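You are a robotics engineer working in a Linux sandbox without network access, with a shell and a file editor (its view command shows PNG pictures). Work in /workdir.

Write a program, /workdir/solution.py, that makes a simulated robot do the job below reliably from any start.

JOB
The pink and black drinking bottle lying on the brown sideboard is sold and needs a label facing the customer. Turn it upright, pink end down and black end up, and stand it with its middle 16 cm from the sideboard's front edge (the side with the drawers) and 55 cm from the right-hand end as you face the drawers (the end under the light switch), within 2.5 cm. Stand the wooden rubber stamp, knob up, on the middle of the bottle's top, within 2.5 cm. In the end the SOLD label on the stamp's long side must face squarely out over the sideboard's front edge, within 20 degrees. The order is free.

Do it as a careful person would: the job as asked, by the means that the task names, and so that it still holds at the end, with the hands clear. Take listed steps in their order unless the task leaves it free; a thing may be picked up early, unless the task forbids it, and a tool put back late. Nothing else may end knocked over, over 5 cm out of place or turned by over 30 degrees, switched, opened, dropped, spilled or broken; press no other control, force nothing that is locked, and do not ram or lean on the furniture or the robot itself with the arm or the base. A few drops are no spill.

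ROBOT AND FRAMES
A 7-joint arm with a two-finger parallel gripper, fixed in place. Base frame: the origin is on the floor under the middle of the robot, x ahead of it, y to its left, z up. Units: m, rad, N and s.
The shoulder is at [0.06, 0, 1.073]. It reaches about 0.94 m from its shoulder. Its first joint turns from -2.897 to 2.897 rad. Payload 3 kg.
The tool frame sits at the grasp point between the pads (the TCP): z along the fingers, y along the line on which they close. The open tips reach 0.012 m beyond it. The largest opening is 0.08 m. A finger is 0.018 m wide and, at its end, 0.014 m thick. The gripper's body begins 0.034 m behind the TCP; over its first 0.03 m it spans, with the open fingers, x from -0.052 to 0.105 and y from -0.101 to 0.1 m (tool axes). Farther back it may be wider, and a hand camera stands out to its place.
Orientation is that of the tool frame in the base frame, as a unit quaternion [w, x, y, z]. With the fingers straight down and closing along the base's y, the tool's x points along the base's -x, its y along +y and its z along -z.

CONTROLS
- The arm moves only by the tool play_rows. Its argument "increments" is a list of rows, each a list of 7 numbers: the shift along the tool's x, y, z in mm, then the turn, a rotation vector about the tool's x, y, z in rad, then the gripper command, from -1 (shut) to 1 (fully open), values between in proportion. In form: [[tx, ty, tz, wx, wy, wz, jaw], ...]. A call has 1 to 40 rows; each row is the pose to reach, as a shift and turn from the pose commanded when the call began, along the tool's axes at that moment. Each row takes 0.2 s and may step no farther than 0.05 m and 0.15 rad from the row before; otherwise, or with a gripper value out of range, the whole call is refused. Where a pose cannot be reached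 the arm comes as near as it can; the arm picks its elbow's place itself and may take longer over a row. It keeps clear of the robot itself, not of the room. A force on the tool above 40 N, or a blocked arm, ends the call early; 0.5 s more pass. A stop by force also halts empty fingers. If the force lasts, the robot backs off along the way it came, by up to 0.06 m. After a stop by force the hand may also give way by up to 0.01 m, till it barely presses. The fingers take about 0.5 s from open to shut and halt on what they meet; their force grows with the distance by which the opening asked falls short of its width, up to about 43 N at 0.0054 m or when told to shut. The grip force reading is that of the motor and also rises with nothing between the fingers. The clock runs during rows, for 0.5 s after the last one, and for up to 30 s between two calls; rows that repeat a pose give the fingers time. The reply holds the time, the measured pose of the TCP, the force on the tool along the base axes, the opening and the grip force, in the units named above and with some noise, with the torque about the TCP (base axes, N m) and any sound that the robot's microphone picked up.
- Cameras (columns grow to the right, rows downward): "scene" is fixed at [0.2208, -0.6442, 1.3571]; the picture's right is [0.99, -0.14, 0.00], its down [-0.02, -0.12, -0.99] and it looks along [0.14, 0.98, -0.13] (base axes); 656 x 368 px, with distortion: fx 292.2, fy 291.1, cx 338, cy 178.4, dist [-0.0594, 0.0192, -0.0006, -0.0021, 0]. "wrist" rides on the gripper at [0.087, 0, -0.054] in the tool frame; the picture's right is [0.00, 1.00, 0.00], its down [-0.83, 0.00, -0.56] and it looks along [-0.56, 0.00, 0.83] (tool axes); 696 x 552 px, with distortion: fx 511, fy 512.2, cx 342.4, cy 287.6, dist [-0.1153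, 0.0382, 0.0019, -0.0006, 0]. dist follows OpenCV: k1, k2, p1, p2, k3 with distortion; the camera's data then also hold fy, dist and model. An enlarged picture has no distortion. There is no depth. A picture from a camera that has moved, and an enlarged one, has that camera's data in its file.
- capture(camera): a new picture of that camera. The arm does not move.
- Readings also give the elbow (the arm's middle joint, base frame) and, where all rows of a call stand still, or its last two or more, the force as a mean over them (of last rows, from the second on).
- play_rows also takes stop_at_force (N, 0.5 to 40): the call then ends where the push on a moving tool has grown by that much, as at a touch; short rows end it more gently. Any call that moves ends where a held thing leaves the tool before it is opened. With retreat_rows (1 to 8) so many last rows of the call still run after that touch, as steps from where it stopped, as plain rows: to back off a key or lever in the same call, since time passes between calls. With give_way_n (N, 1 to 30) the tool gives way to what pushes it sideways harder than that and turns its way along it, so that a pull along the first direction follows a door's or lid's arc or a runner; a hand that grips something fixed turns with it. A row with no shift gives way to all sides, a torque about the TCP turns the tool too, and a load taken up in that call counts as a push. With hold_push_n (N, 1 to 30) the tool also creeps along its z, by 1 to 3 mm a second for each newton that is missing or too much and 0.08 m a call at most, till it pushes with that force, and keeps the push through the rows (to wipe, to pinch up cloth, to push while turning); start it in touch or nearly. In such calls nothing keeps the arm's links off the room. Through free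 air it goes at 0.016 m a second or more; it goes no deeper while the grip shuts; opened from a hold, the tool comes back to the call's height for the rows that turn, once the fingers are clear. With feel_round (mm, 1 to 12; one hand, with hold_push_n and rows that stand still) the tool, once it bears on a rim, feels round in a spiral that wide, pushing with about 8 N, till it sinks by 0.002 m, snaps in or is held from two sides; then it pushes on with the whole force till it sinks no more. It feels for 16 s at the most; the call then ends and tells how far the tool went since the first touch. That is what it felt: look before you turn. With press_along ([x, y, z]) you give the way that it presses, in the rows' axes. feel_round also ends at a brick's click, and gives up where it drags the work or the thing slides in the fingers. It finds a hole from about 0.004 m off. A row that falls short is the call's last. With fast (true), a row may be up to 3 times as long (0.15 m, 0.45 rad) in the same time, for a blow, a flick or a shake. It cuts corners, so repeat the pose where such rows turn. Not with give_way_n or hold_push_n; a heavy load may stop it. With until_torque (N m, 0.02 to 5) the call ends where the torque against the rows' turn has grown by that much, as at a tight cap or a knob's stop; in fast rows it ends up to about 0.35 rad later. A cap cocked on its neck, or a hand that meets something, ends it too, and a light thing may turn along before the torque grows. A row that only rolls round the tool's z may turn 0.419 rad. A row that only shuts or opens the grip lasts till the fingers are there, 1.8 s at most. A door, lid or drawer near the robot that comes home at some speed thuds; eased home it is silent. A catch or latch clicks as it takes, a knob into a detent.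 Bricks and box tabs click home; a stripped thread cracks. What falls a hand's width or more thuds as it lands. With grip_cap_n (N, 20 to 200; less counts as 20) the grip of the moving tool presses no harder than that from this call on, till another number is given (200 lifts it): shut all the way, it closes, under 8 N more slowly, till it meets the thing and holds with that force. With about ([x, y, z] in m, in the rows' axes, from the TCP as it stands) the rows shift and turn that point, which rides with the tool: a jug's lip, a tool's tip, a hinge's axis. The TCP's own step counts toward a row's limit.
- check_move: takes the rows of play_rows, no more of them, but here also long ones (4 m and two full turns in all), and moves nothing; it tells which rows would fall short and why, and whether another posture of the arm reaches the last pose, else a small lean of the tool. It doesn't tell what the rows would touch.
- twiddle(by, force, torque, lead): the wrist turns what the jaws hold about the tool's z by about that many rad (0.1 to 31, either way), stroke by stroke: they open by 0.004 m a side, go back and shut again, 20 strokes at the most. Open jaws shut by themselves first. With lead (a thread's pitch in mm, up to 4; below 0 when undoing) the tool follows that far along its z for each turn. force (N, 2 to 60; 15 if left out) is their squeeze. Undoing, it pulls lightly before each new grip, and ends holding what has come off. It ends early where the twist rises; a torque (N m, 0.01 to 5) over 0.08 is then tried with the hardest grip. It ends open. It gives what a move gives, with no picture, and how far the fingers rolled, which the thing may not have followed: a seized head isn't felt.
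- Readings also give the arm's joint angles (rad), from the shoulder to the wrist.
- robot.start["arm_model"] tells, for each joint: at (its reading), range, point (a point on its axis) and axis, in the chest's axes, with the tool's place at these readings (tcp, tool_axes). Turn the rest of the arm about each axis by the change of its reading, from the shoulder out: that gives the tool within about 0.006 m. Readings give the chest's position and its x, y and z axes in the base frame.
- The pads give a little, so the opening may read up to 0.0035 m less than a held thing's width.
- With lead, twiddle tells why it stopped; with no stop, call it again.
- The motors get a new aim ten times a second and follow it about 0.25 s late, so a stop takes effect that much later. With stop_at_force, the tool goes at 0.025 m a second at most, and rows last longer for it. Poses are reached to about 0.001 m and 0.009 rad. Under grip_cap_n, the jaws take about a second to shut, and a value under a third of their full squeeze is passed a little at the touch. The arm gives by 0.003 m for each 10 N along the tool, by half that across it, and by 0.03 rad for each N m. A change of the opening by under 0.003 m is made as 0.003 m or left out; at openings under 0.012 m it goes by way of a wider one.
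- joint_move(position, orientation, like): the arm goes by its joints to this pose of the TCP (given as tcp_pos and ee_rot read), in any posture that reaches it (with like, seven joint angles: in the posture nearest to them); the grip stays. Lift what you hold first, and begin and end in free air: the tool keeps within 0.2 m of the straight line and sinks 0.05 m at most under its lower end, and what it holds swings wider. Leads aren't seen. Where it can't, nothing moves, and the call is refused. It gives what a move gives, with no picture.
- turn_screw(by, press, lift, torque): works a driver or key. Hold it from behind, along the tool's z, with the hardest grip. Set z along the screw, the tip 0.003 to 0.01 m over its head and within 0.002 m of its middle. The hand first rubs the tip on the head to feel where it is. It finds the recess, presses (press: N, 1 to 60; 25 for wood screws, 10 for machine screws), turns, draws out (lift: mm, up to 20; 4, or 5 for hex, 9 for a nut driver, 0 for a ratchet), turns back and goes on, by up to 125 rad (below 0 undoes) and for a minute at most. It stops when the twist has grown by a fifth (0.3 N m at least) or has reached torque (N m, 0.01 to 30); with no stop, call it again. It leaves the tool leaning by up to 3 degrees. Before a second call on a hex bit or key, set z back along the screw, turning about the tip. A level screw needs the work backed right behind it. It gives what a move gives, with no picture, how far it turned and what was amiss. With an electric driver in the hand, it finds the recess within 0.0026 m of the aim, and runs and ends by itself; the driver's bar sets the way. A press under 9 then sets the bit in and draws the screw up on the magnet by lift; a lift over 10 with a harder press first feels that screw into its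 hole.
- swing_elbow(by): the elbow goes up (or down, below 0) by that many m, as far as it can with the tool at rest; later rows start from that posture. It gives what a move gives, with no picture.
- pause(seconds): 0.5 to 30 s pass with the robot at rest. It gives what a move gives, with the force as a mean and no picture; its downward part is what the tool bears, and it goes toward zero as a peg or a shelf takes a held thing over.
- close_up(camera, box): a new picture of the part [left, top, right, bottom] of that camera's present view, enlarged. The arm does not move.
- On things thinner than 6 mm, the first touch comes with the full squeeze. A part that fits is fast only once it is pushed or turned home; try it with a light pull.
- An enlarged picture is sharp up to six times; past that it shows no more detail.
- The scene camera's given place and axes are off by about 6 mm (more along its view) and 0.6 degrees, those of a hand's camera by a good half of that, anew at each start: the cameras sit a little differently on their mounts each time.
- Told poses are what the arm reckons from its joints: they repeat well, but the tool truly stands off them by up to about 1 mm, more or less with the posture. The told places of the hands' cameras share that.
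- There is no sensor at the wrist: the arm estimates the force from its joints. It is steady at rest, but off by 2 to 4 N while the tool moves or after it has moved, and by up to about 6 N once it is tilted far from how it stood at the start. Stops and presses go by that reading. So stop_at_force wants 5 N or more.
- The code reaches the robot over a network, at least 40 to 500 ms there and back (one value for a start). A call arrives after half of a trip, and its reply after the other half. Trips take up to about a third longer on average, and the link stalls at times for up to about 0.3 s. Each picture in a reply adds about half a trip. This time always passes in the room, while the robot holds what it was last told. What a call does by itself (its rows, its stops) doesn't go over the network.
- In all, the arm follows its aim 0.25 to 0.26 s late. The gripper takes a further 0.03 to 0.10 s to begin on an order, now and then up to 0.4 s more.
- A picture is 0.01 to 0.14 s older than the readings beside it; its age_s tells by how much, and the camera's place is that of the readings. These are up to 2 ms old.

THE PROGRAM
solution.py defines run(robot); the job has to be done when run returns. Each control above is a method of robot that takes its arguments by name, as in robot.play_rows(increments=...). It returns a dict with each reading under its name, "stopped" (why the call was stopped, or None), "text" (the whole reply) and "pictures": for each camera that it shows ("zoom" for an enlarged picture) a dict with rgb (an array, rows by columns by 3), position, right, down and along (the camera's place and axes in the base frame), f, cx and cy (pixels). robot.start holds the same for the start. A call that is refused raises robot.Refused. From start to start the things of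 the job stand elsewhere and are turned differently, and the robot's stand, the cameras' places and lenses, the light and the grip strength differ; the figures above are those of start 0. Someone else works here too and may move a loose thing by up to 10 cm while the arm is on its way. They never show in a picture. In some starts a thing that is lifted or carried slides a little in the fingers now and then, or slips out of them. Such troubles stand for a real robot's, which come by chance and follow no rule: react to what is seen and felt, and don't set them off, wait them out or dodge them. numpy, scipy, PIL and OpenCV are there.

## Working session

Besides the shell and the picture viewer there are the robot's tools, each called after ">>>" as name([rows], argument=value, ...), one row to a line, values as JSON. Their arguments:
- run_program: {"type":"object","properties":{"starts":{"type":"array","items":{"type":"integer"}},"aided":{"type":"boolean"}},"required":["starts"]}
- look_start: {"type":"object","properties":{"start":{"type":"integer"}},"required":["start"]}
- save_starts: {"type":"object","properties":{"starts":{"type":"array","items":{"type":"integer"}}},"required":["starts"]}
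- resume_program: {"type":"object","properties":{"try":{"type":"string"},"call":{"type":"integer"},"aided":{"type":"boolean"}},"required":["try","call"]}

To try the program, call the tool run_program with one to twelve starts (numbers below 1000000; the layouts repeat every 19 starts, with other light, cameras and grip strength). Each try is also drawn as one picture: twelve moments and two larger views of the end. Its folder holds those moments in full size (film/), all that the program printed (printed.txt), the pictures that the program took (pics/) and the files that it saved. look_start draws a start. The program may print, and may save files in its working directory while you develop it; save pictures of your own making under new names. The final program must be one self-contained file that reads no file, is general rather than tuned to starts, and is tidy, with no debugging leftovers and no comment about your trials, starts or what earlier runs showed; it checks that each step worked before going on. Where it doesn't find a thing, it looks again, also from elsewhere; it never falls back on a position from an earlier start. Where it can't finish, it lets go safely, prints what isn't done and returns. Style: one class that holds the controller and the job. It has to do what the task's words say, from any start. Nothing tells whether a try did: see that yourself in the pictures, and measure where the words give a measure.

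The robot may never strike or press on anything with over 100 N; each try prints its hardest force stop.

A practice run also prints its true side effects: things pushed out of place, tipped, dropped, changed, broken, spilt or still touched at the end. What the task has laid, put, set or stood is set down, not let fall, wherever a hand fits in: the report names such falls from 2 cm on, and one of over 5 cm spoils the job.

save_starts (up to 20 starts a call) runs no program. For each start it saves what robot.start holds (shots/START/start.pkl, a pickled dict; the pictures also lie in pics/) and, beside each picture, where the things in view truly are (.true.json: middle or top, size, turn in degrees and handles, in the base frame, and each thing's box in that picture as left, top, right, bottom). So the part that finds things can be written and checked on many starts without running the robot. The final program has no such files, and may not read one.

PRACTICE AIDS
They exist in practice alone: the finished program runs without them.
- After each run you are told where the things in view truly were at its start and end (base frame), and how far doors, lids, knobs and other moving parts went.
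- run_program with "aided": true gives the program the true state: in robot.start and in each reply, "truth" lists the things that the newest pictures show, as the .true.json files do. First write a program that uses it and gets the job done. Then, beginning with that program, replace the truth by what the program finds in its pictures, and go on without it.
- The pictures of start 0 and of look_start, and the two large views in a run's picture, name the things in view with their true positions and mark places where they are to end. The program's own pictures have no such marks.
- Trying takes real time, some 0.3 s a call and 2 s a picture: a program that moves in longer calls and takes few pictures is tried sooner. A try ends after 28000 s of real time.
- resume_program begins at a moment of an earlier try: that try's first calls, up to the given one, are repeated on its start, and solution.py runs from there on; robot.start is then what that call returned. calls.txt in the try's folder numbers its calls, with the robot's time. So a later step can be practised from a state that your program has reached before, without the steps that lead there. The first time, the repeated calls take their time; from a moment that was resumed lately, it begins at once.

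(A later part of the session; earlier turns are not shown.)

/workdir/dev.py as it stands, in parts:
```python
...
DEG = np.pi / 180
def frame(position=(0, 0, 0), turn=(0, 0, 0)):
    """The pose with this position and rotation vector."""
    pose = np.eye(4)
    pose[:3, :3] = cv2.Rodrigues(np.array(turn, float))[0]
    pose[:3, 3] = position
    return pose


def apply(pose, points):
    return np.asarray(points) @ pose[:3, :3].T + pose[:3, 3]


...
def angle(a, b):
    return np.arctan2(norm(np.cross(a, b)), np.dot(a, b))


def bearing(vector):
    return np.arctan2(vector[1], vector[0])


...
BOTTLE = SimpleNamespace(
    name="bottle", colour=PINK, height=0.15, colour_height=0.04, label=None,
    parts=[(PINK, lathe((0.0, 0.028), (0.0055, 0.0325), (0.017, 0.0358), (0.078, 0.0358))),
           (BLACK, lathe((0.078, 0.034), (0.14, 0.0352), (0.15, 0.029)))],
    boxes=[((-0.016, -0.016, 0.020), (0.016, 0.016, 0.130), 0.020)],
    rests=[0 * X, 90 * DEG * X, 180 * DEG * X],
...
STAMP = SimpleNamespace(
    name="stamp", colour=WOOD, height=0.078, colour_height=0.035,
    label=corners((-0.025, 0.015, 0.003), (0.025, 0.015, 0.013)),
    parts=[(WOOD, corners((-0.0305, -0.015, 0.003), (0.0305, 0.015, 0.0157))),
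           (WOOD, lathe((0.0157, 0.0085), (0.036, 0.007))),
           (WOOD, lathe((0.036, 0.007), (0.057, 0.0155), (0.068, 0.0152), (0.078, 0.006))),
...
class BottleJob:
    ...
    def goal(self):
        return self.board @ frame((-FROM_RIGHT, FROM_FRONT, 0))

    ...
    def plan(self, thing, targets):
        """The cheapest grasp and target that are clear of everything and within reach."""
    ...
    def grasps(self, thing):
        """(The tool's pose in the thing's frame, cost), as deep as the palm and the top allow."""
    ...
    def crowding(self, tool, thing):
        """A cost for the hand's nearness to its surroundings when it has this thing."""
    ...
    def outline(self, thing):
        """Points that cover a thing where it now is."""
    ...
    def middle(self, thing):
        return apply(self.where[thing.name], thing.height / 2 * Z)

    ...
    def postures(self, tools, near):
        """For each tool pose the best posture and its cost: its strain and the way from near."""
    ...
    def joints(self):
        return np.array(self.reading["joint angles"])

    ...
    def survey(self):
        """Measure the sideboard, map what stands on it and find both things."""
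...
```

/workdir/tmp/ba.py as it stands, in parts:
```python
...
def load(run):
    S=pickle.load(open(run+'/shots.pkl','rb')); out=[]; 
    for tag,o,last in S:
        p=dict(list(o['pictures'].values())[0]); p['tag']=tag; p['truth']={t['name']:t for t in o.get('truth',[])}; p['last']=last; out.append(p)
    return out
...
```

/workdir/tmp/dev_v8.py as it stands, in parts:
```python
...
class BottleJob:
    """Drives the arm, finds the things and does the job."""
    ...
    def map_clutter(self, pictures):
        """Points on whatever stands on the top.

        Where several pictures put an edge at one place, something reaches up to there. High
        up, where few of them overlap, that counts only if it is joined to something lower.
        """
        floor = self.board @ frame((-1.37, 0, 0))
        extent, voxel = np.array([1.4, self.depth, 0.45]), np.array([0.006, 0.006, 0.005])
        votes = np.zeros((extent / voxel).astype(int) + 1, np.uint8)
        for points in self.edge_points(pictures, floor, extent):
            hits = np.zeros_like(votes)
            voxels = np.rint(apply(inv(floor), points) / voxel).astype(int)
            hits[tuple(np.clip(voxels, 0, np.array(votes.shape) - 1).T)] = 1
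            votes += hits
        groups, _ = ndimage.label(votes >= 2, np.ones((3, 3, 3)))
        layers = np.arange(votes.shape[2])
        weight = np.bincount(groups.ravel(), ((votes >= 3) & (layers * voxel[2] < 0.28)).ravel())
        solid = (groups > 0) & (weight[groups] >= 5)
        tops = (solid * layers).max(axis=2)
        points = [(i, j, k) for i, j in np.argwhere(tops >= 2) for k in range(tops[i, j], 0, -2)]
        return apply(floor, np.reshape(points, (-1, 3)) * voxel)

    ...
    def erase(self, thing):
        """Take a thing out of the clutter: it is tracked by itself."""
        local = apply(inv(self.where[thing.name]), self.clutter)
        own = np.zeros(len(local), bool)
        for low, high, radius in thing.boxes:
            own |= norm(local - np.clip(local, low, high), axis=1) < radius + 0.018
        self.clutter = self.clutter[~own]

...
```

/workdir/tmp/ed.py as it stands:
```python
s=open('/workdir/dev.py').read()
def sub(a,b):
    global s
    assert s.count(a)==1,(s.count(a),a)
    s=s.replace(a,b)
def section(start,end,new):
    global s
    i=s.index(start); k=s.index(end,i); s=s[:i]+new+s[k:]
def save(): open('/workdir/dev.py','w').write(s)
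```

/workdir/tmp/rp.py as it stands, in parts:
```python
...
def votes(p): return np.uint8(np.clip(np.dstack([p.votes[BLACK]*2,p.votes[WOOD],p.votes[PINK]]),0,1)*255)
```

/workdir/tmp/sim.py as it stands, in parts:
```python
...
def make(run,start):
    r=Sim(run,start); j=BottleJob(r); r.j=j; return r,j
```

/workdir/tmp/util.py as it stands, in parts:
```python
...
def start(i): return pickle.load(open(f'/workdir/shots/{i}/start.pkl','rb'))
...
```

View /workdir/runs/028_start302/film.png

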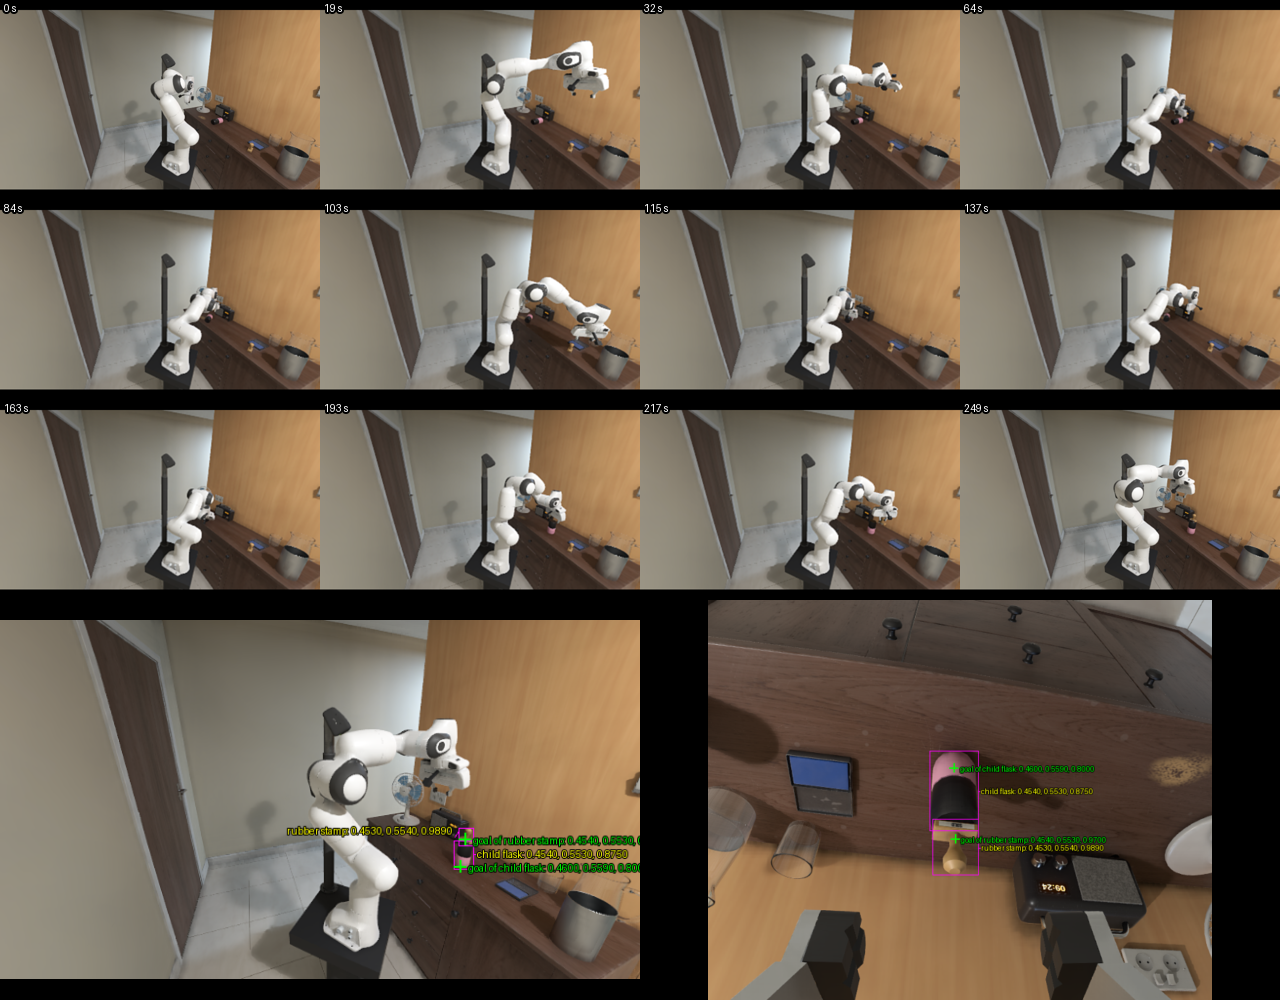

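```bash
cd /workdir && python3 - <<'E'
from PIL import Image, ImageDraw
import glob,json
f=sorted(glob.glob('runs/028_start302/pics/*wrist.png'))
caps=[0]+[int(l.split()[0]) for l in open('runs/028_start302/calls.txt') if 'capture' in l]
print(len(f),len(caps))
want=[36,39,43,51,53,64,67,71,78,81,95,98,106,117,120,139]
W=Image.new('RGB',(348*4,276*4))
for k,c in enumerate(want):
    i=Image.open(f[caps.index(c)]).resize((348,276)); ImageDraw.Draw(i).text((4,4),'call %d'%c,fill=(255,255,0)); W.paste(i,((k%4)*348,(k//4)*276))
    d=json.load(open(f[caps.index(c)][:-3]+'json')); print(c,[round(x,3) for x in d['position']],[round(x,2) for x in d['along']])
W.save('tmp/view_302.png')
E
```

```text
40 40
36 [0.376, 0.771, 0.96] [-0.4, -0.39, -0.83]
39 [0.379, 0.774, 0.89] [-0.4, -0.39, -0.83]
43 [0.227, 0.818, 0.921] [-0.11, -0.55, -0.83]
51 [0.336, 0.767, 1.081] [-0.46, -0.12, -0.88]
53 [0.38, 0.646, 1.036] [-0.6, 0.35, -0.72]
64 [0.193, 0.658, 0.96] [0.12, 0.55, -0.83]
67 [0.192, 0.657, 0.89] [0.12, 0.55, -0.83]
71 [0.168, 0.677, 0.92] [0.09, 0.55, -0.83]
78 [0.18, 0.631, 1.081] [0.01, 0.47, -0.88]
81 [0.295, 0.694, 1.082] [-0.41, 0.24, -0.88]
95 [0.174, 0.567, 0.89] [0.04, 0.94, -0.35]
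98 [0.172, 0.606, 0.833] [0.06, 0.93, -0.35]
106 [0.46, 0.556, 1.057] [0.34, -0.09, -0.93]
117 [0.507, 0.37, 1.075] [-0.18, 0.67, -0.72]
120 [0.356, 0.386, 1.075] [0.35, 0.6, -0.72]
139 [0.476, 0.469, 1.08] [-0.14, 0.55, -0.83]
```

View /workdir/tmp/view_302.png

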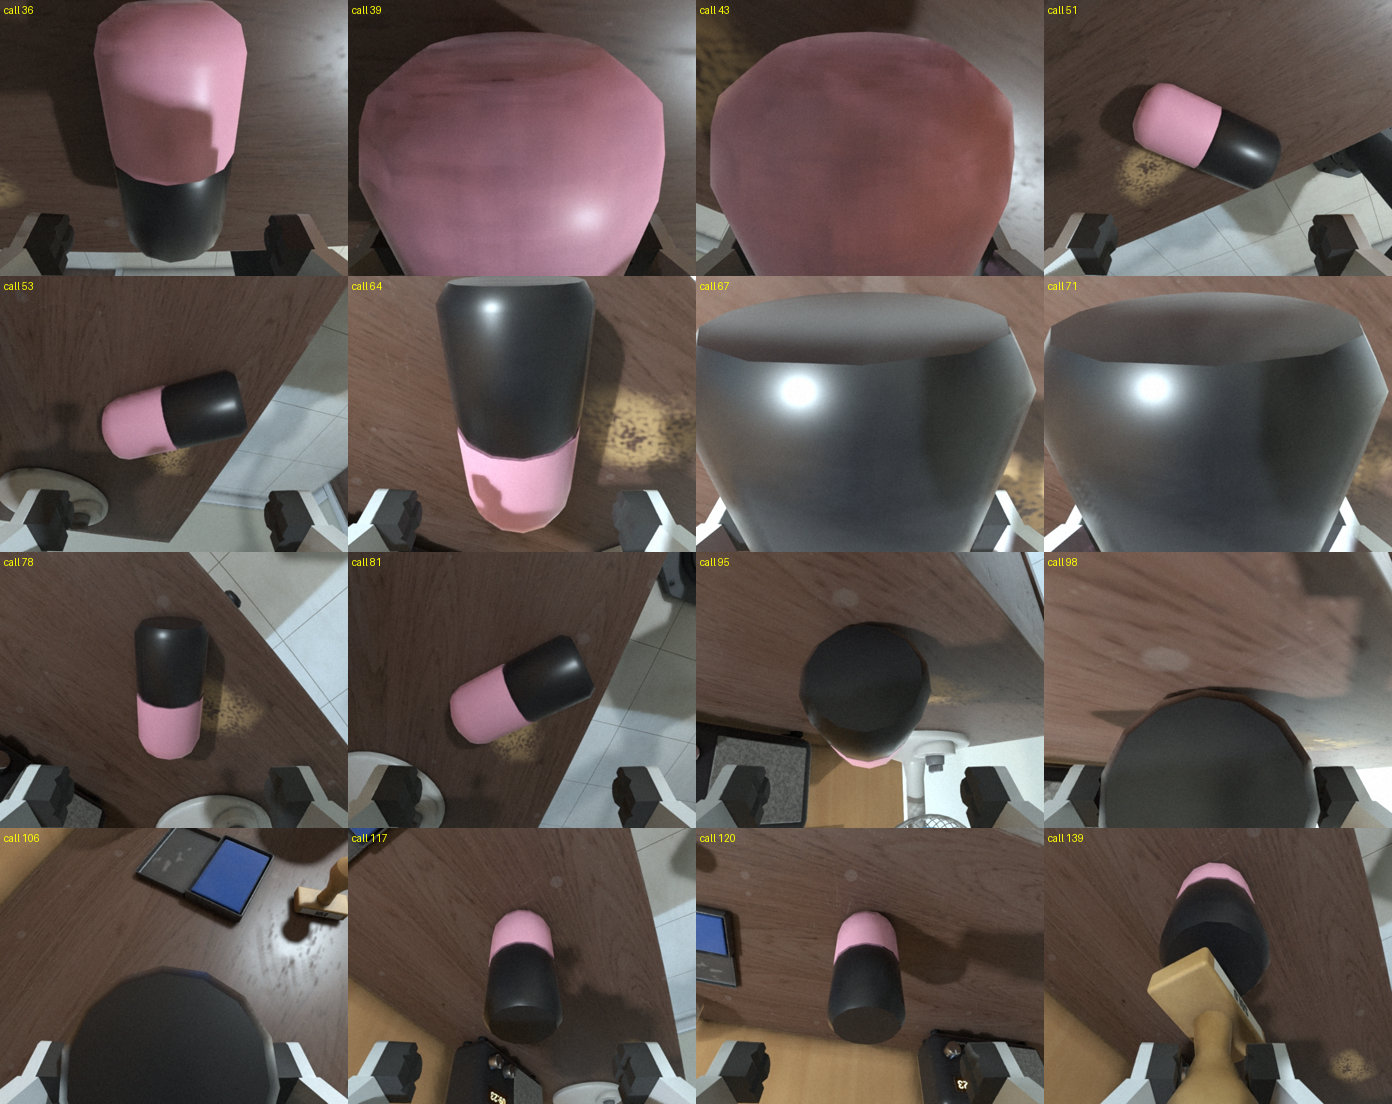

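>>> save_starts(starts=[302])

```text
shots/302: start.pkl, pics/000_scene.true.json, pics/000_wrist.true.json
```

```bash
cd /workdir && cat > tmp/t302.py <<'E'
import sys; sys.path.insert(0,'/workdir/tmp')
from sim import *
st=pickle.load(open('/workdir/shots/302/start.pkl','rb'))
r,j=make('028_start302',st)
j.survey()
print('board',j.board[:3,3].round(3),bearing(j.board[:3,0])/DEG,'depth',j.depth,'clutter',len(j.clutter))
for th in (BOTTLE,STAMP): print(th.name,j.middle(th).round(3),j.where[th.name][:3,2].round(2))
pickle.dump((j.mount,j.board,j.depth,j.clutter,j.where,j.reading),open('tmp/s302.pkl','wb'))
L=apply(inv(j.board),j.clutter)
img=np.zeros((500,1400,3),np.uint8)
for x,y,z in L[np.argsort(L[:,2])]:
    c=cv2.applyColorMap(np.uint8([[min(255,z/0.4*255)]]),cv2.COLORMAP_JET)[0,0].tolist()
    cv2.circle(img,(int((x+1.38)*1000),int(480-y*1000)),3,c,-1)
for th in (BOTTLE,STAMP):
    for x,y,z in apply(inv(j.board),j.outline(th)): cv2.circle(img,(int((x+1.38)*1000),int(480-y*1000)),1,(255,255,255),-1)
cv2.circle(img,(830,320),36,(0,255,0),1); cv2.line(img,(0,480),(1380,480),(128,128,128))
cv2.imwrite('tmp/map302.png',img)
targets=[(j.goal()@frame(turn=yaw*DEG*Z),0.0) for yaw in range(0,360,15)]
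pose=j.where['bottle']
G=[(c+j.crowding(pose@g,BOTTLE),g) for g,c in j.grasps(BOTTLE)]
print('grasps',len(G),'free',sum(c<np.inf for c,_ in G))
for c,g in G:
    T=pose@g
    if g[2,2]<-0.1: print(round(c,2),g[:3,3].round(3),'slant',round(angle(g[:3,2],-Z)/DEG),'tilt',round(angle(T[:3,2],-Z)/DEG),'roll',round(T[2,1],2),'post',j.postures([T],j.joints())[1].round(2))
route=j.route
def rt(*a,**k):
    p=route(*a,**k); print('   route','load' if len(a)>3 else 'empty',p is not None); return p
j.route=rt
print(j.plan(BOTTLE,targets) is not None)
E
python3 tmp/t302.py
```

```text
board [0.733 0.055 0.799] -45.03875956021605 depth 0.438 clutter 16108
bottle [0.315 0.711 0.835] [-0.73 -0.69  0.  ]
stamp [0.588 0.335 0.838] [0. 0. 1.]
grasps 34 free 14
inf [0.    0.002 0.127] slant 35 tilt 55 roll 0.0 post [1.16]
inf [-0.001  0.002  0.127] slant 35 tilt 56 roll 0.26 post [1.03]
inf [0.001 0.002 0.127] slant 35 tilt 56 roll -0.26 post [1.41]
inf [0.    0.002 0.127] slant 35 tilt 55 roll 0.0 post [1.88]
inf [-0.001  0.002  0.127] slant 35 tilt 56 roll -0.26 post [1.86]
inf [0.001 0.002 0.127] slant 35 tilt 56 roll 0.26 post [1.53]
inf [0.    0.003 0.127] slant 45 tilt 45 roll 0.0 post [1.02]
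3.21 [-0.001  0.003  0.127] slant 45 tilt 47 roll 0.26 post [0.9]
inf [0.001 0.003 0.127] slant 45 tilt 47 roll -0.26 post [1.21]
inf [0.    0.003 0.127] slant 45 tilt 45 roll 0.0 post [1.47]
inf [-0.001  0.003  0.127] slant 45 tilt 47 roll -0.26 post [1.62]
inf [0.001 0.003 0.127] slant 45 tilt 47 roll 0.26 post [1.61]
2.15 [0.    0.004 0.127] slant 55 tilt 35 roll 0.0 post [0.84]
2.06 [-0.001  0.004  0.127] slant 55 tilt 38 roll 0.26 post [0.77]
inf [0.001 0.004 0.127] slant 55 tilt 38 roll -0.26 post [1.]
inf [0.    0.004 0.127] slant 55 tilt 35 roll 0.0 post [1.25]
4.53 [-0.001  0.004  0.127] slant 55 tilt 38 roll -0.26 post [1.29]
inf [0.001 0.004 0.127] slant 55 tilt 38 roll 0.26 post [1.17]
False
```

View /workdir/tmp/map302.png

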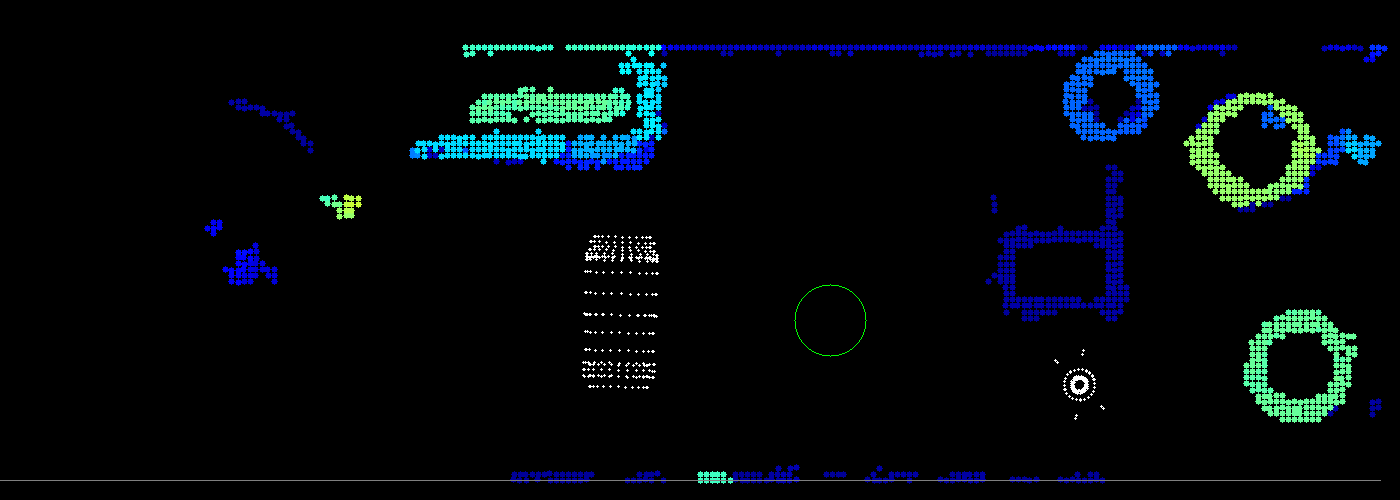

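>>> save_starts(starts=[100,101,102,103,104,105,106,107,108,109,110,111,112,113,114,115,116,117,118,128])

```text
shots/100: start.pkl, pics/000_scene.true.json, pics/000_wrist.true.json
shots/101: start.pkl, pics/000_scene.true.json, pics/000_wrist.true.json
shots/102: start.pkl, pics/000_scene.true.json, pics/000_wrist.true.json
shots/103: start.pkl, pics/000_scene.true.json, pics/000_wrist.true.json
shots/104: start.pkl, pics/000_scene.true.json, pics/000_wrist.true.json
shots/105: start.pkl, pics/000_scene.true.json, pics/000_wrist.true.json
shots/106: start.pkl, pics/000_scene.true.json, pics/000_wrist.true.json
shots/107: start.pkl, pics/000_scene.true.json, pics/000_wrist.true.json
shots/108: start.pkl, pics/000_scene.true.json, pics/000_wrist.true.json
shots/109: start.pkl, pics/000_scene.true.json, pics/000_wrist.true.json
shots/110: start.pkl, pics/000_scene.true.json, pics/000_wrist.true.json
shots/111: start.pkl, pics/000_scene.true.json, pics/000_wrist.true.json
shots/112: start.pkl, pics/000_scene.true.json, pics/000_wrist.true.json
shots/113: start.pkl, pics/000_scene.true.json, pics/000_wrist.true.json
shots/114: start.pkl, pics/000_scene.true.json, pics/000_wrist.true.json
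shots/115: start.pkl, pics/000_scene.true.json, pics/000_wrist.true.json
shots/116: start.pkl, pics/000_scene.true.json, pics/000_wrist.true.json
shots/117: start.pkl, pics/000_scene.true.json, pics/000_wrist.true.json
shots/118: start.pkl, pics/000_scene.true.json, pics/000_wrist.true.json
shots/128: start.pkl, pics/000_scene.true.json, pics/000_wrist.true.json
```

>>> save_starts(starts=[147,200,201,202,300,301,303,304,305,306,307,308,309,310,311])

```text
shots/147: start.pkl, pics/000_scene.true.json, pics/000_wrist.true.json
shots/200: start.pkl, pics/000_scene.true.json, pics/000_wrist.true.json
shots/201: start.pkl, pics/000_scene.true.json, pics/000_wrist.true.json
shots/202: start.pkl, pics/000_scene.true.json, pics/000_wrist.true.json
shots/300: start.pkl, pics/000_scene.true.json, pics/000_wrist.true.json
shots/301: start.pkl, pics/000_scene.true.json, pics/000_wrist.true.json
shots/303: start.pkl, pics/000_scene.true.json, pics/000_wrist.true.json
shots/304: start.pkl, pics/000_scene.true.json, pics/000_wrist.true.json
shots/305: start.pkl, pics/000_scene.true.json, pics/000_wrist.true.json
shots/306: start.pkl, pics/000_scene.true.json, pics/000_wrist.true.json
shots/307: start.pkl, pics/000_scene.true.json, pics/000_wrist.true.json
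shots/308: start.pkl, pics/000_scene.true.json, pics/000_wrist.true.json
shots/309: start.pkl, pics/000_scene.true.json, pics/000_wrist.true.json
shots/310: start.pkl, pics/000_scene.true.json, pics/000_wrist.true.json
shots/311: start.pkl, pics/000_scene.true.json, pics/000_wrist.true.json
```

>>> save_starts(starts=[5021,5022,5023,5024,5025,5029,5031,5032,70001,345678,812345,999983])

```text
shots/5021: start.pkl, pics/000_scene.true.json, pics/000_wrist.true.json
shots/5022: start.pkl, pics/000_scene.true.json, pics/000_wrist.true.json
shots/5023: start.pkl, pics/000_scene.true.json, pics/000_wrist.true.json
shots/5024: start.pkl, pics/000_scene.true.json, pics/000_wrist.true.json
shots/5025: start.pkl, pics/000_scene.true.json, pics/000_wrist.true.json
shots/5029: start.pkl, pics/000_scene.true.json, pics/000_wrist.true.json
shots/5031: start.pkl, pics/000_scene.true.json, pics/000_wrist.true.json
shots/5032: start.pkl, pics/000_scene.true.json, pics/000_wrist.true.json
shots/70001: start.pkl, pics/000_scene.true.json, pics/000_wrist.true.json
shots/345678: start.pkl, pics/000_scene.true.json, pics/000_wrist.true.json
shots/812345: start.pkl, pics/000_scene.true.json, pics/000_wrist.true.json
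shots/999983: start.pkl, pics/000_scene.true.json, pics/000_wrist.true.json
```

```bash
cd /workdir && python3 - <<'E'
exec(open('tmp/ed.py').read())
sub("""        Where several pictures put an edge at one place, something reaches up to there. High
        up, where few of them overlap, that counts only if it is joined to something lower.
""","""        Where several pictures put an edge at one place, something reaches up to there. High
        up, where few of them overlap, and along the front edge, which looks alike at any
        height, that counts only if it is joined to something elsewhere.
""")
sub("""        weight = np.bincount(groups.ravel(), ((votes >= 3) & (layers * voxel[2] < 0.28)).ravel())
""","""        inward = np.arange(votes.shape[1])[:, None] * voxel[1]
        sure = (votes >= 3) & (layers * voxel[2] < 0.28) & (inward > 0.02)
        weight = np.bincount(groups.ravel(), sure.ravel())
""")
save()
E
mkdir -p tmp/maps; cat > tmp/t_maps.py <<'E'
import sys,importlib.util; sys.path.insert(0,'/workdir/tmp')
from sim import *
cv2.setNumThreads(1)
sp=importlib.util.spec_from_file_location('v8','/workdir/tmp/dev_v8.py'); v8=importlib.util.module_from_spec(sp); sp.loader.exec_module(v8)
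for run in sys.argv[1:]:
    k=run.split('start')[1]; st=pickle.load(open(f'/workdir/shots/{k}/start.pkl','rb'))
    r,j=make(run,st); ep=j.edge_points; cache=[]
    def cached(*a):
        if not cache: cache.append(list(ep(*a)))
        return cache[0]
    j.edge_points=cached
    try: j.survey()
    except BaseException as e: print(run,'FAILED',repr(e),flush=True); continue
    new=j.clutter; j.clutter=v8.BottleJob.map_clutter(j,None); j.erase(BOTTLE); j.erase(STAMP); old=j.clutter
    targets=[(j.goal()@frame(turn=yaw*DEG*Z),0.0) for yaw in range(0,360,15)]; out=[]
    for C in (old,new):
        j.clutter=C; L=apply(inv(j.board),C); m=(L[:,0]>-1.0)&(L[:,0]<-0.17)&(L[:,1]<0.27)&(L[:,2]>0.04)
        out.append('%d pts, %d phantom%s, plan %s'%(len(C),m.sum(),' at %s'%np.round([*L[m,:2].mean(0),L[m,2].max()],2) if m.any() else '',j.plan(BOTTLE,targets) is not None))
    pickle.dump((j.board,old,new,j.where),open(f'/workdir/tmp/maps/{k}.pkl','wb'))
    print(run,'| old',out[0],'| new',out[1],flush=True)
E
ls -d runs/019_* runs/023_* runs/024_* runs/028_* | cut -d/ -f2 > tmp/list.txt; export OMP_NUM_THREADS=1 OPENBLAS_NUM_THREADS=1
python3 tmp/t_maps.py $(sed -n '1~2p' tmp/list.txt) > tmp/maps_a.txt 2>&1 &
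python3 tmp/t_maps.py $(sed -n '2~2p' tmp/list.txt) > tmp/maps_b.txt 2>&1; wait; cat tmp/maps_a.txt tmp/maps_b.txt | grep -v "is off" | sort
```

```text
019_start100 | old 14449 pts, 0 phantom, plan True | new 14411 pts, 0 phantom, plan True
019_start101 | old 14361 pts, 0 phantom, plan True | new 14235 pts, 0 phantom, plan True
019_start102 | old 16032 pts, 91 phantom at [-0.79  0.23  0.26], plan True | new 15953 pts, 91 phantom at [-0.79  0.23  0.26], plan True
019_start103 | old 12907 pts, 0 phantom, plan True | new 12833 pts, 0 phantom, plan True
019_start104 | old 15122 pts, 0 phantom, plan True | new 15011 pts, 0 phantom, plan True
019_start105 | old 13329 pts, 0 phantom, plan True | new 13227 pts, 0 phantom, plan True
019_start106 | old 15395 pts, 0 phantom, plan True | new 15322 pts, 0 phantom, plan True
019_start107 | old 13799 pts, 0 phantom, plan True | new 13772 pts, 0 phantom, plan True
019_start108 | old 14072 pts, 0 phantom, plan True | new 13993 pts, 0 phantom, plan True
019_start109 | old 14381 pts, 0 phantom, plan True | new 14313 pts, 0 phantom, plan True
019_start110 | old 14888 pts, 0 phantom, plan True | new 14778 pts, 0 phantom, plan True
019_start111 | old 14284 pts, 0 phantom, plan True | new 14229 pts, 0 phantom, plan True
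023_start112 | old 14799 pts, 0 phantom, plan True | new 14674 pts, 0 phantom, plan True
023_start113 | old 14483 pts, 0 phantom, plan True | new 14442 pts, 0 phantom, plan True
023_start114 | old 13816 pts, 0 phantom, plan True | new 13745 pts, 0 phantom, plan True
023_start115 | old 13271 pts, 0 phantom, plan True | new 13180 pts, 0 phantom, plan True
023_start116 | old 13936 pts, 0 phantom, plan True | new 13853 pts, 0 phantom, plan True
023_start117 | old 16473 pts, 0 phantom, plan True | new 16395 pts, 0 phantom, plan True
023_start118 | old 15982 pts, 0 phantom, plan True | new 15920 pts, 0 phantom, plan True
023_start128 | old 12753 pts, 0 phantom, plan True | new 12624 pts, 0 phantom, plan True
023_start147 | old 12780 pts, 0 phantom, plan True | new 12708 pts, 0 phantom, plan True
023_start200 | old 13264 pts, 0 phantom, plan True | new 13189 pts, 0 phantom, plan True
023_start201 | old 14940 pts, 0 phantom, plan True | new 14819 pts, 0 phantom, plan True
023_start202 | old 15816 pts, 0 phantom, plan True | new 15717 pts, 0 phantom, plan True
024_start345678 | old 14239 pts, 0 phantom, plan True | new 14178 pts, 0 phantom, plan True
024_start5021 | old 15611 pts, 0 phantom, plan True | new 15575 pts, 0 phantom, plan True
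024_start5022 | old 15281 pts, 0 phantom, plan True | new 15160 pts, 0 phantom, plan True
024_start5023 | old 13522 pts, 0 phantom, plan True | new 13443 pts, 0 phantom, plan True
024_start5024 | old 13906 pts, 0 phantom, plan True | new 13808 pts, 0 phantom, plan True
024_start5025 | old 16126 pts, 0 phantom, plan True | new 16039 pts, 0 phantom, plan True
024_start5029 | old 14973 pts, 0 phantom, plan True | new 14862 pts, 0 phantom, plan True
024_start5031 | old 13696 pts, 0 phantom, plan True | new 13620 pts, 0 phantom, plan True
024_start5032 | old 14853 pts, 0 phantom, plan True | new 14781 pts, 0 phantom, plan True
024_start70001 | old 15099 pts, 0 phantom, plan True | new 15078 pts, 0 phantom, plan True
024_start812345 | old 14086 pts, 0 phantom, plan True | new 13986 pts, 0 phantom, plan True
024_start999983 | old 14060 pts, 0 phantom, plan True | new 13960 pts, 0 phantom, plan True
028_start300 | old 13375 pts, 0 phantom, plan True | new 13334 pts, 0 phantom, plan True
028_start301 | old 14256 pts, 0 phantom, plan True | new 14204 pts, 0 phantom, plan True
028_start302 | old 16108 pts, 154 phantom at [-0.67  0.    0.18], plan False | new 15817 pts, 0 phantom, plan True
028_start303 | old 15318 pts, 0 phantom, plan True | new 15279 pts, 0 phantom, plan True
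028_start304 | old 16599 pts, 0 phantom, plan True | new 16471 pts, 0 phantom, plan True
028_start305 | old 15178 pts, 0 phantom, plan True | new 15085 pts, 0 phantom, plan True
028_start306 | old 13865 pts, 0 phantom, plan True | new 13803 pts, 0 phantom, plan True
028_start307 | old 14598 pts, 0 phantom, plan True | new 14499 pts, 0 phantom, plan True
028_start308 | old 14571 pts, 0 phantom, plan True | new 14512 pts, 0 phantom, plan True
028_start309 | old 12898 pts, 0 phantom, plan True | new 12881 pts, 0 phantom, plan True
028_start310 | old 13396 pts, 0 phantom, plan True | new 13355 pts, 0 phantom, plan True
028_start311 | old 13449 pts, 0 phantom, plan True | new 13394 pts, 0 phantom, plan True
```

```bash
cd /workdir && cp dev.py tmp/dev_v9.py && cp dev.py solution.py && python3 -m py_compile solution.py && awk 'length>100' solution.py | wc -l && md5sum solution.py
```

```text
0
623381a88149784344b5399a8c0d2d20  solution.py
```

>>> run_program(starts=[400,401,402,403,404,405,406,407,408,409,410,411])

```text
start 400: the program ran to its end; ended at 181 s after 104 calls; force stops 0; side effects: none; picture: runs/033_start400/film.png
truly, at the start (base frame, m): child flask middle [0.244, 0.711, 0.836], turned 135.0 degrees; sideboard top top [0.351, 0.676, 0.8], turned -45.0 degrees; rubber stamp middle [0.568, 0.245, 0.839], turned -115.0 degrees; ink pad middle [0.608, 0.452, 0.808], turned -45.0 degrees
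truly, at the end (base frame, m): child flask middle [0.386, 0.56, 0.875], turned 126.0 degrees; sideboard top top [0.351, 0.676, 0.8], turned -45.0 degrees; rubber stamp middle [0.386, 0.56, 0.989], turned -44.0 degrees
truly, parts that move: rechargeable desk fan speed dial turns from 0 (shut) to 120 (open) degrees: 0 at the start, 0 to 0 on the way, 0 at the end; radio tuning knob turns from 0 (shut) to 270 (open) degrees: 0 at the start, 0 to 0 on the way, 0 at the end; radio volume knob turns from 0 (shut) to 270 (open) degrees: 0 at the start, 0 to 0 on the way, 0 at the end; top sideboard drawer slides from 0 (shut) to 328 (open) mm: 0 at the start, 0 to 0 on the way, 0 at the end

start 401: the program ran to its end; ended at 186 s after 106 calls; force stops 0; side effects: none; picture: runs/033_start401/film.png
truly, at the start (base frame, m): child flask middle [0.385, 0.711, 0.836], turned 135.0 degrees; sideboard top top [0.492, 0.676, 0.8], turned -45.0 degrees; rubber stamp middle [0.569, 0.481, 0.839], turned -115.0 degrees
truly, at the end (base frame, m): child flask middle [0.527, 0.562, 0.875], turned 79.0 degrees; sideboard top top [0.492, 0.676, 0.8], turned -45.0 degrees; rubber stamp middle [0.528, 0.562, 0.989], turned -46.0 degrees
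truly, parts that move: light switch rocker turns from -7 (shut) to 7 (open) degrees: 7 at the start, 7 to 7 on the way, 7 at the end; second light switch rocker turns from -7 (shut) to 7 (open) degrees: 7 at the start, 7 to 7 on the way, 7 at the end; third light switch rocker turns from -7 (shut) to 7 (open) degrees: 7 at the start, 7 to 7 on the way, 7 at the end; radio tuning knob turns from 0 (shut) to 270 (open) degrees: 0 at the start, 0 to 0 on the way, 0 at the end; radio volume knob turns from 0 (shut) to 270 (open) degrees: 0 at the start, 0 to 0 on the way, 0 at the end; top sideboard drawer slides from 0 (shut) to 328 (open) mm: 0 at the start, 0 to 0 on the way, 0 at the end

start 402: the program ran to its end; ended at 150 s after 103 calls; force stops 0; side effects: none; picture: runs/033_start402/film.png
truly, at the start (base frame, m): child flask middle [0.279, 0.675, 0.836], turned 135.0 degrees; sideboard top top [0.386, 0.641, 0.8], turned -45.0 degrees; rubber stamp middle [0.551, 0.466, 0.839], turned -115.0 degrees
truly, at the end (base frame, m): child flask middle [0.42, 0.523, 0.875], turned 107.0 degrees; sideboard top top [0.386, 0.641, 0.8], turned -45.0 degrees; rubber stamp middle [0.416, 0.522, 0.989], turned -50.0 degrees
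truly, parts that move: light switch rocker turns from -7 (shut) to 7 (open) degrees: 7 at the start, 7 to 7 on the way, 7 at the end; second light switch rocker turns from -7 (shut) to 7 (open) degrees: 7 at the start, 7 to 7 on the way, 7 at the end; third light switch rocker turns from -7 (shut) to 7 (open) degrees: 7 at the start, 7 to 7 on the way, 7 at the end; radio tuning knob turns from 0 (shut) to 270 (open) degrees: 0 at the start, 0 to 0 on the way, 0 at the end; radio volume knob turns from 0 (shut) to 270 (open) degrees: 0 at the start, 0 to 0 on the way, 0 at the end; top sideboard drawer slides from 0 (shut) to 328 (open) mm: 0 at the start, 0 to 0 on the way, 0 at the end; rechargeable desk fan speed dial turns from 0 (shut) to 120 (open) degrees: 0 at the start, 0 to 0 on the way, 0 at the end; rechargeable desk fan vanes turns from 0 (shut) to 180 (open) degrees: 0 at the start, 0 to 0 on the way, 0 at the end

start 403: the program ran to its end; ended at 144 s after 94 calls; force stops 0; side effects: none; picture: runs/033_start403/film.png
truly, at the start (base frame, m): child flask middle [0.315, 0.711, 0.836], turned 135.0 degrees; sideboard top top [0.421, 0.676, 0.8], turned -45.0 degrees; rubber stamp middle [0.617, 0.3, 0.839], turned -115.0 degrees
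truly, at the end (base frame, m): child flask middle [0.455, 0.56, 0.875], turned 111.0 degrees; sideboard top top [0.421, 0.676, 0.8], turned -45.0 degrees; rubber stamp middle [0.617, 0.3, 0.839], turned -115.0 degrees
truly, parts that move: light switch rocker turns from -7 (shut) to 7 (open) degrees: 7 at the start, 7 to 7 on the way, 7 at the end; second light switch rocker turns from -7 (shut) to 7 (open) degrees: 7 at the start, 7 to 7 on the way, 7 at the end; third light switch rocker turns from -7 (shut) to 7 (open) degrees: 7 at the start, 7 to 7 on the way, 7 at the end; radio tuning knob turns from 0 (shut) to 270 (open) degrees: 0 at the start, 0 to 0 on the way, 0 at the end; radio volume knob turns from 0 (shut) to 270 (open) degrees: 0 at the start, 0 to 0 on the way, 0 at the end; top sideboard drawer slides from 0 (shut) to 328 (open) mm: 0 at the start, 0 to 0 on the way, 0 at the end; second socket switch turns from -7 (shut) to 7 (open) degrees: 7 at the start, 7 to 7 on the way, 7 at the end
Not done: the bottle does not stand at its place; the stamp does not stand on the bottle with its label to the front (the bottle cannot be made out).

start 404: the program ran to its end; ended at 151 s after 106 calls; force stops 0; side effects: none; picture: runs/033_start404/film.png
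truly, at the start (base frame, m): child flask middle [0.315, 0.64, 0.836], turned 135.0 degrees; sideboard top top [0.421, 0.605, 0.8], turned -45.0 degrees; rubber stamp middle [0.515, 0.249, 0.839], turned -115.0 degrees; radio tuning knob middle [0.431, 0.744, 0.856], turned to 0.0 degrees (shut 0.0, open 270.0); radio volume knob middle [0.398, 0.777, 0.856], turned to 0.0 degrees (shut 0.0, open 270.0)
truly, at the end (base frame, m): child flask middle [0.457, 0.486, 0.875], turned 111.0 degrees; sideboard top top [0.421, 0.605, 0.8], turned -45.0 degrees; rubber stamp middle [0.457, 0.487, 0.989], turned -44.0 degrees
truly, parts that move: radio tuning knob turns from 0 (shut) to 270 (open) degrees: 0 at the start, 0 to 0 on the way, 0 at the end; radio volume knob turns from 0 (shut) to 270 (open) degrees: 0 at the start, 0 to 0 on the way, 0 at the end; rechargeable desk fan speed dial turns from 0 (shut) to 120 (open) degrees: 0 at the start, 0 to 0 on the way, 0 at the end; rechargeable desk fan vanes turns from 0 (shut) to 180 (open) degrees: 0 at the start, 0 to 0 on the way, 0 at the end; socket switch turns from -7 (shut) to 7 (open) degrees: -7 at the start, -7 to -7 on the way, -7 at the end; top sideboard drawer slides from 0 (shut) to 328 (open) mm: 0 at the start, 0 to 0 on the way, 0 at the end

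start 405: the program ran to its end; ended at 176 s after 111 calls; force stops 0; side effects: none; picture: runs/033_start405/film.png
truly, at the start (base frame, m): child flask middle [0.35, 0.746, 0.836], turned 135.0 degrees; sideboard top top [0.457, 0.711, 0.8], turned -45.0 degrees; rubber stamp middle [0.597, 0.563, 0.839], turned -115.0 degrees
truly, at the end (base frame, m): child flask middle [0.491, 0.595, 0.875], turned 112.0 degrees; sideboard top top [0.457, 0.711, 0.8], turned -45.0 degrees; rubber stamp middle [0.492, 0.596, 0.989], turned -46.0 degrees
truly, parts that move: light switch rocker turns from -7 (shut) to 7 (open) degrees: 7 at the start, 7 to 7 on the way, 7 at the end; second light switch rocker turns from -7 (shut) to 7 (open) degrees: 7 at the start, 7 to 7 on the way, 7 at the end; third light switch rocker turns from -7 (shut) to 7 (open) degrees: 7 at the start, 7 to 7 on the way, 7 at the end; radio tuning knob turns from 0 (shut) to 270 (open) degrees: 0 at the start, 0 to 0 on the way, 0 at the end; radio volume knob turns from 0 (shut) to 270 (open) degrees: 0 at the start, 0 to 0 on the way, 0 at the end; top sideboard drawer slides from 0 (shut) to 328 (open) mm: 0 at the start, 0 to 0 on the way, 0 at the end

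start 406: the program ran to its end; ended at 135 s after 97 calls; force stops 0; side effects: none; picture: runs/033_start406/film.png
truly, at the start (base frame, m): child flask middle [0.315, 0.711, 0.836], turned 135.0 degrees; sideboard top top [0.421, 0.676, 0.8], turned -45.0 degrees; rubber stamp middle [0.688, 0.309, 0.839], turned -115.0 degrees
truly, at the end (base frame, m): child flask middle [0.456, 0.558, 0.875], turned 111.0 degrees; sideboard top top [0.421, 0.676, 0.8], turned -45.0 degrees; rubber stamp middle [0.456, 0.558, 0.989], turned -45.0 degrees
truly, parts that move: radio tuning knob turns from 0 (shut) to 270 (open) degrees: 0 at the start, 0 to 0 on the way, 0 at the end; radio volume knob turns from 0 (shut) to 270 (open) degrees: 0 at the start, 0 to 0 on the way, 0 at the end; top sideboard drawer slides from 0 (shut) to 328 (open) mm: 0 at the start, 0 to 0 on the way, 0 at the end; rechargeable desk fan speed dial turns from 0 (shut) to 120 (open) degrees: 0 at the start, 0 to 0 on the way, 0 at the end; second socket switch turns from -7 (shut) to 7 (open) degrees: 7 at the start, 7 to 7 on the way, 7 at the end; rechargeable desk fan vanes turns from 0 (shut) to 180 (open) degrees: 0 at the start, 0 to 0 on the way, 0 at the end; socket switch turns from -7 (shut) to 7 (open) degrees: -7 at the start, -7 to -7 on the way, -7 at the end; right sideboard door turns from 0 (shut) to 108 (open) degrees: 0 at the start, 0 to 0 on the way, 0 at the end

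start 407: the program ran to its end; ended at 165 s after 110 calls; force stops 0; side effects: none; picture: runs/033_start407/film.png
truly, at the start (base frame, m): child flask middle [0.35, 0.746, 0.836], turned 135.0 degrees; sideboard top top [0.457, 0.711, 0.8], turned -45.0 degrees; rubber stamp middle [0.613, 0.325, 0.839], turned -115.0 degrees
truly, at the end (base frame, m): child flask middle [0.489, 0.595, 0.875], turned 113.0 degrees; sideboard top top [0.457, 0.711, 0.8], turned -45.0 degrees; rubber stamp middle [0.49, 0.595, 0.989], turned -42.0 degrees
truly, parts that move: light switch rocker turns from -7 (shut) to 7 (open) degrees: 7 at the start, 7 to 7 on the way, 7 at the end; second light switch rocker turns from -7 (shut) to 7 (open) degrees: 7 at the start, 7 to 7 on the way, 7 at the end; third light switch rocker turns from -7 (shut) to 7 (open) degrees: 7 at the start, 7 to 7 on the way, 7 at the end; radio tuning knob turns from 0 (shut) to 270 (open) degrees: 0 at the start, 0 to 0 on the way, 0 at the end; radio volume knob turns from 0 (shut) to 270 (open) degrees: 0 at the start, 0 to 0 on the way, 0 at the end; top sideboard drawer slides from 0 (shut) to 328 (open) mm: 0 at the start, 0 to 0 on the way, 0 at the end; rechargeable desk fan speed dial turns from 0 (shut) to 120 (open) degrees: 0 at the start, 0 to 0 on the way, 0 at the end; rechargeable desk fan vanes turns from 0 (shut) to 180 (open) degrees: 0 at the start, 0 to 0 on the way, 0 at the end

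start 408: the program ran to its end; ended at 195 s after 110 calls; force stops 0; side effects: none; picture: runs/033_start408/film.png
truly, at the start (base frame, m): child flask middle [0.279, 0.675, 0.836], turned 135.0 degrees; sideboard top top [0.386, 0.641, 0.8], turned -45.0 degrees; rubber stamp middle [0.663, 0.248, 0.839], turned -115.0 degrees; ink pad middle [0.643, 0.417, 0.808], turned -45.0 degrees; tall stick tin middle [0.721, 0.156, 0.895], turned 135.0 degrees
truly, at the end (base frame, m): child flask middle [0.423, 0.523, 0.875], turned 126.0 degrees; sideboard top top [0.386, 0.641, 0.8], turned -45.0 degrees; rubber stamp middle [0.419, 0.523, 0.989], turned -44.0 degrees
truly, parts that move: light switch rocker turns from -7 (shut) to 7 (open) degrees: 7 at the start, 7 to 7 on the way, 7 at the end; second light switch rocker turns from -7 (shut) to 7 (open) degrees: 7 at the start, 7 to 7 on the way, 7 at the end; third light switch rocker turns from -7 (shut) to 7 (open) degrees: 7 at the start, 7 to 7 on the way, 7 at the end; radio tuning knob turns from 0 (shut) to 270 (open) degrees: 0 at the start, 0 to 0 on the way, 0 at the end; radio volume knob turns from 0 (shut) to 270 (open) degrees: 0 at the start, 0 to 0 on the way, 0 at the end; top sideboard drawer slides from 0 (shut) to 328 (open) mm: 0 at the start, 0 to 0 on the way, 0 at the end; rechargeable desk fan speed dial turns from 0 (shut) to 120 (open) degrees: 0 at the start, 0 to 0 on the way, 0 at the end; rechargeable desk fan vanes turns from 0 (shut) to 180 (open) degrees: 0 at the start, 0 to 0 on the way, 0 at the end

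start 409: the program ran to its end; ended at 173 s after 104 calls; force stops 0; side effects: none; picture: runs/033_start409/film.png
truly, at the start (base frame, m): child flask middle [0.279, 0.746, 0.836], turned 135.0 degrees; sideboard top top [0.386, 0.711, 0.8], turned -45.0 degrees; rubber stamp middle [0.496, 0.465, 0.839], turned -115.0 degrees
truly, at the end (base frame, m): child flask middle [0.419, 0.593, 0.875], turned 141.0 degrees; sideboard top top [0.386, 0.711, 0.8], turned -45.0 degrees; rubber stamp middle [0.419, 0.593, 0.989], turned -45.0 degrees
truly, parts that move: light switch rocker turns from -7 (shut) to 7 (open) degrees: 7 at the start, 7 to 7 on the way, 7 at the end; second light switch rocker turns from -7 (shut) to 7 (open) degrees: 7 at the start, 7 to 7 on the way, 7 at the end; third light switch rocker turns from -7 (shut) to 7 (open) degrees: 7 at the start, 7 to 7 on the way, 7 at the end; top sideboard drawer slides from 0 (shut) to 328 (open) mm: 0 at the start, 0 to 0 on the way, 0 at the end; rechargeable desk fan vanes turns from 0 (shut) to 180 (open) degrees: 0 at the start, 0 to 0 on the way, 0 at the end; radio tuning knob turns from 0 (shut) to 270 (open) degrees: 0 at the start, 0 to 0 on the way, 0 at the end; radio volume knob turns from 0 (shut) to 270 (open) degrees: 0 at the start, 0 to 0 on the way, 0 at the end

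start 410: the program ran to its end; ended at 165 s after 104 calls; force stops 0; side effects: none; picture: runs/033_start410/film.png
truly, at the start (base frame, m): child flask middle [0.279, 0.675, 0.836], turned 135.0 degrees; sideboard top top [0.386, 0.641, 0.8], turned -45.0 degrees; rubber stamp middle [0.466, 0.364, 0.839], turned -115.0 degrees
truly, at the end (base frame, m): child flask middle [0.421, 0.526, 0.875], turned 126.0 degrees; sideboard top top [0.386, 0.641, 0.8], turned -45.0 degrees; rubber stamp middle [0.422, 0.528, 0.989], turned -47.0 degrees
truly, parts that move: radio tuning knob turns from 0 (shut) to 270 (open) degrees: 0 at the start, 0 to 0 on the way, 0 at the end; radio volume knob turns from 0 (shut) to 270 (open) degrees: 0 at the start, 0 to 0 on the way, 0 at the end; rechargeable desk fan speed dial turns from 0 (shut) to 120 (open) degrees: 0 at the start, 0 to 0 on the way, 0 at the end; rechargeable desk fan vanes turns from 0 (shut) to 180 (open) degrees: 0 at the start, 0 to 0 on the way, 0 at the end; top sideboard drawer slides from 0 (shut) to 328 (open) mm: 0 at the start, 0 to 0 on the way, 0 at the end

start 411: the program ran to its end; ended at 168 s after 108 calls; force stops 0; side effects: none; picture: runs/033_start411/film.png
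truly, at the start (base frame, m): child flask middle [0.315, 0.64, 0.836], turned 135.0 degrees; sideboard top top [0.421, 0.605, 0.8], turned -45.0 degrees; rubber stamp middle [0.625, 0.491, 0.839], turned -115.0 degrees
truly, at the end (base frame, m): child flask middle [0.458, 0.487, 0.875], turned 111.0 degrees; sideboard top top [0.421, 0.605, 0.8], turned -45.0 degrees; rubber stamp middle [0.458, 0.489, 0.989], turned -45.0 degrees
truly, parts that move: radio tuning knob turns from 0 (shut) to 270 (open) degrees: 0 at the start, 0 to 0 on the way, 0 at the end; radio volume knob turns from 0 (shut) to 270 (open) degrees: 0 at the start, 0 to 0 on the way, 0 at the end; top sideboard drawer slides from 0 (shut) to 328 (open) mm: 0 at the start, 0 to 0 on the way, 0 at the end; rechargeable desk fan speed dial turns from 0 (shut) to 120 (open) degrees: 0 at the start, 0 to 0 on the way, 0 at the end; rechargeable desk fan vanes turns from 0 (shut) to 180 (open) degrees: 0 at the start, 0 to 0 on the way, 0 at the end
```

>>> save_starts(starts=[400,401,402,403,404,405,406,407,408,409,410,411])

```text
shots/400: start.pkl, pics/000_scene.true.json, pics/000_wrist.true.json
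shots/401: start.pkl, pics/000_scene.true.json, pics/000_wrist.true.json
shots/402: start.pkl, pics/000_scene.true.json, pics/000_wrist.true.json
shots/403: start.pkl, pics/000_scene.true.json, pics/000_wrist.true.json
shots/404: start.pkl, pics/000_scene.true.json, pics/000_wrist.true.json
shots/405: start.pkl, pics/000_scene.true.json, pics/000_wrist.true.json
shots/406: start.pkl, pics/000_scene.true.json, pics/000_wrist.true.json
shots/407: start.pkl, pics/000_scene.true.json, pics/000_wrist.true.json
shots/408: start.pkl, pics/000_scene.true.json, pics/000_wrist.true.json
shots/409: start.pkl, pics/000_scene.true.json, pics/000_wrist.true.json
shots/410: start.pkl, pics/000_scene.true.json, pics/000_wrist.true.json
shots/411: start.pkl, pics/000_scene.true.json, pics/000_wrist.true.json
```

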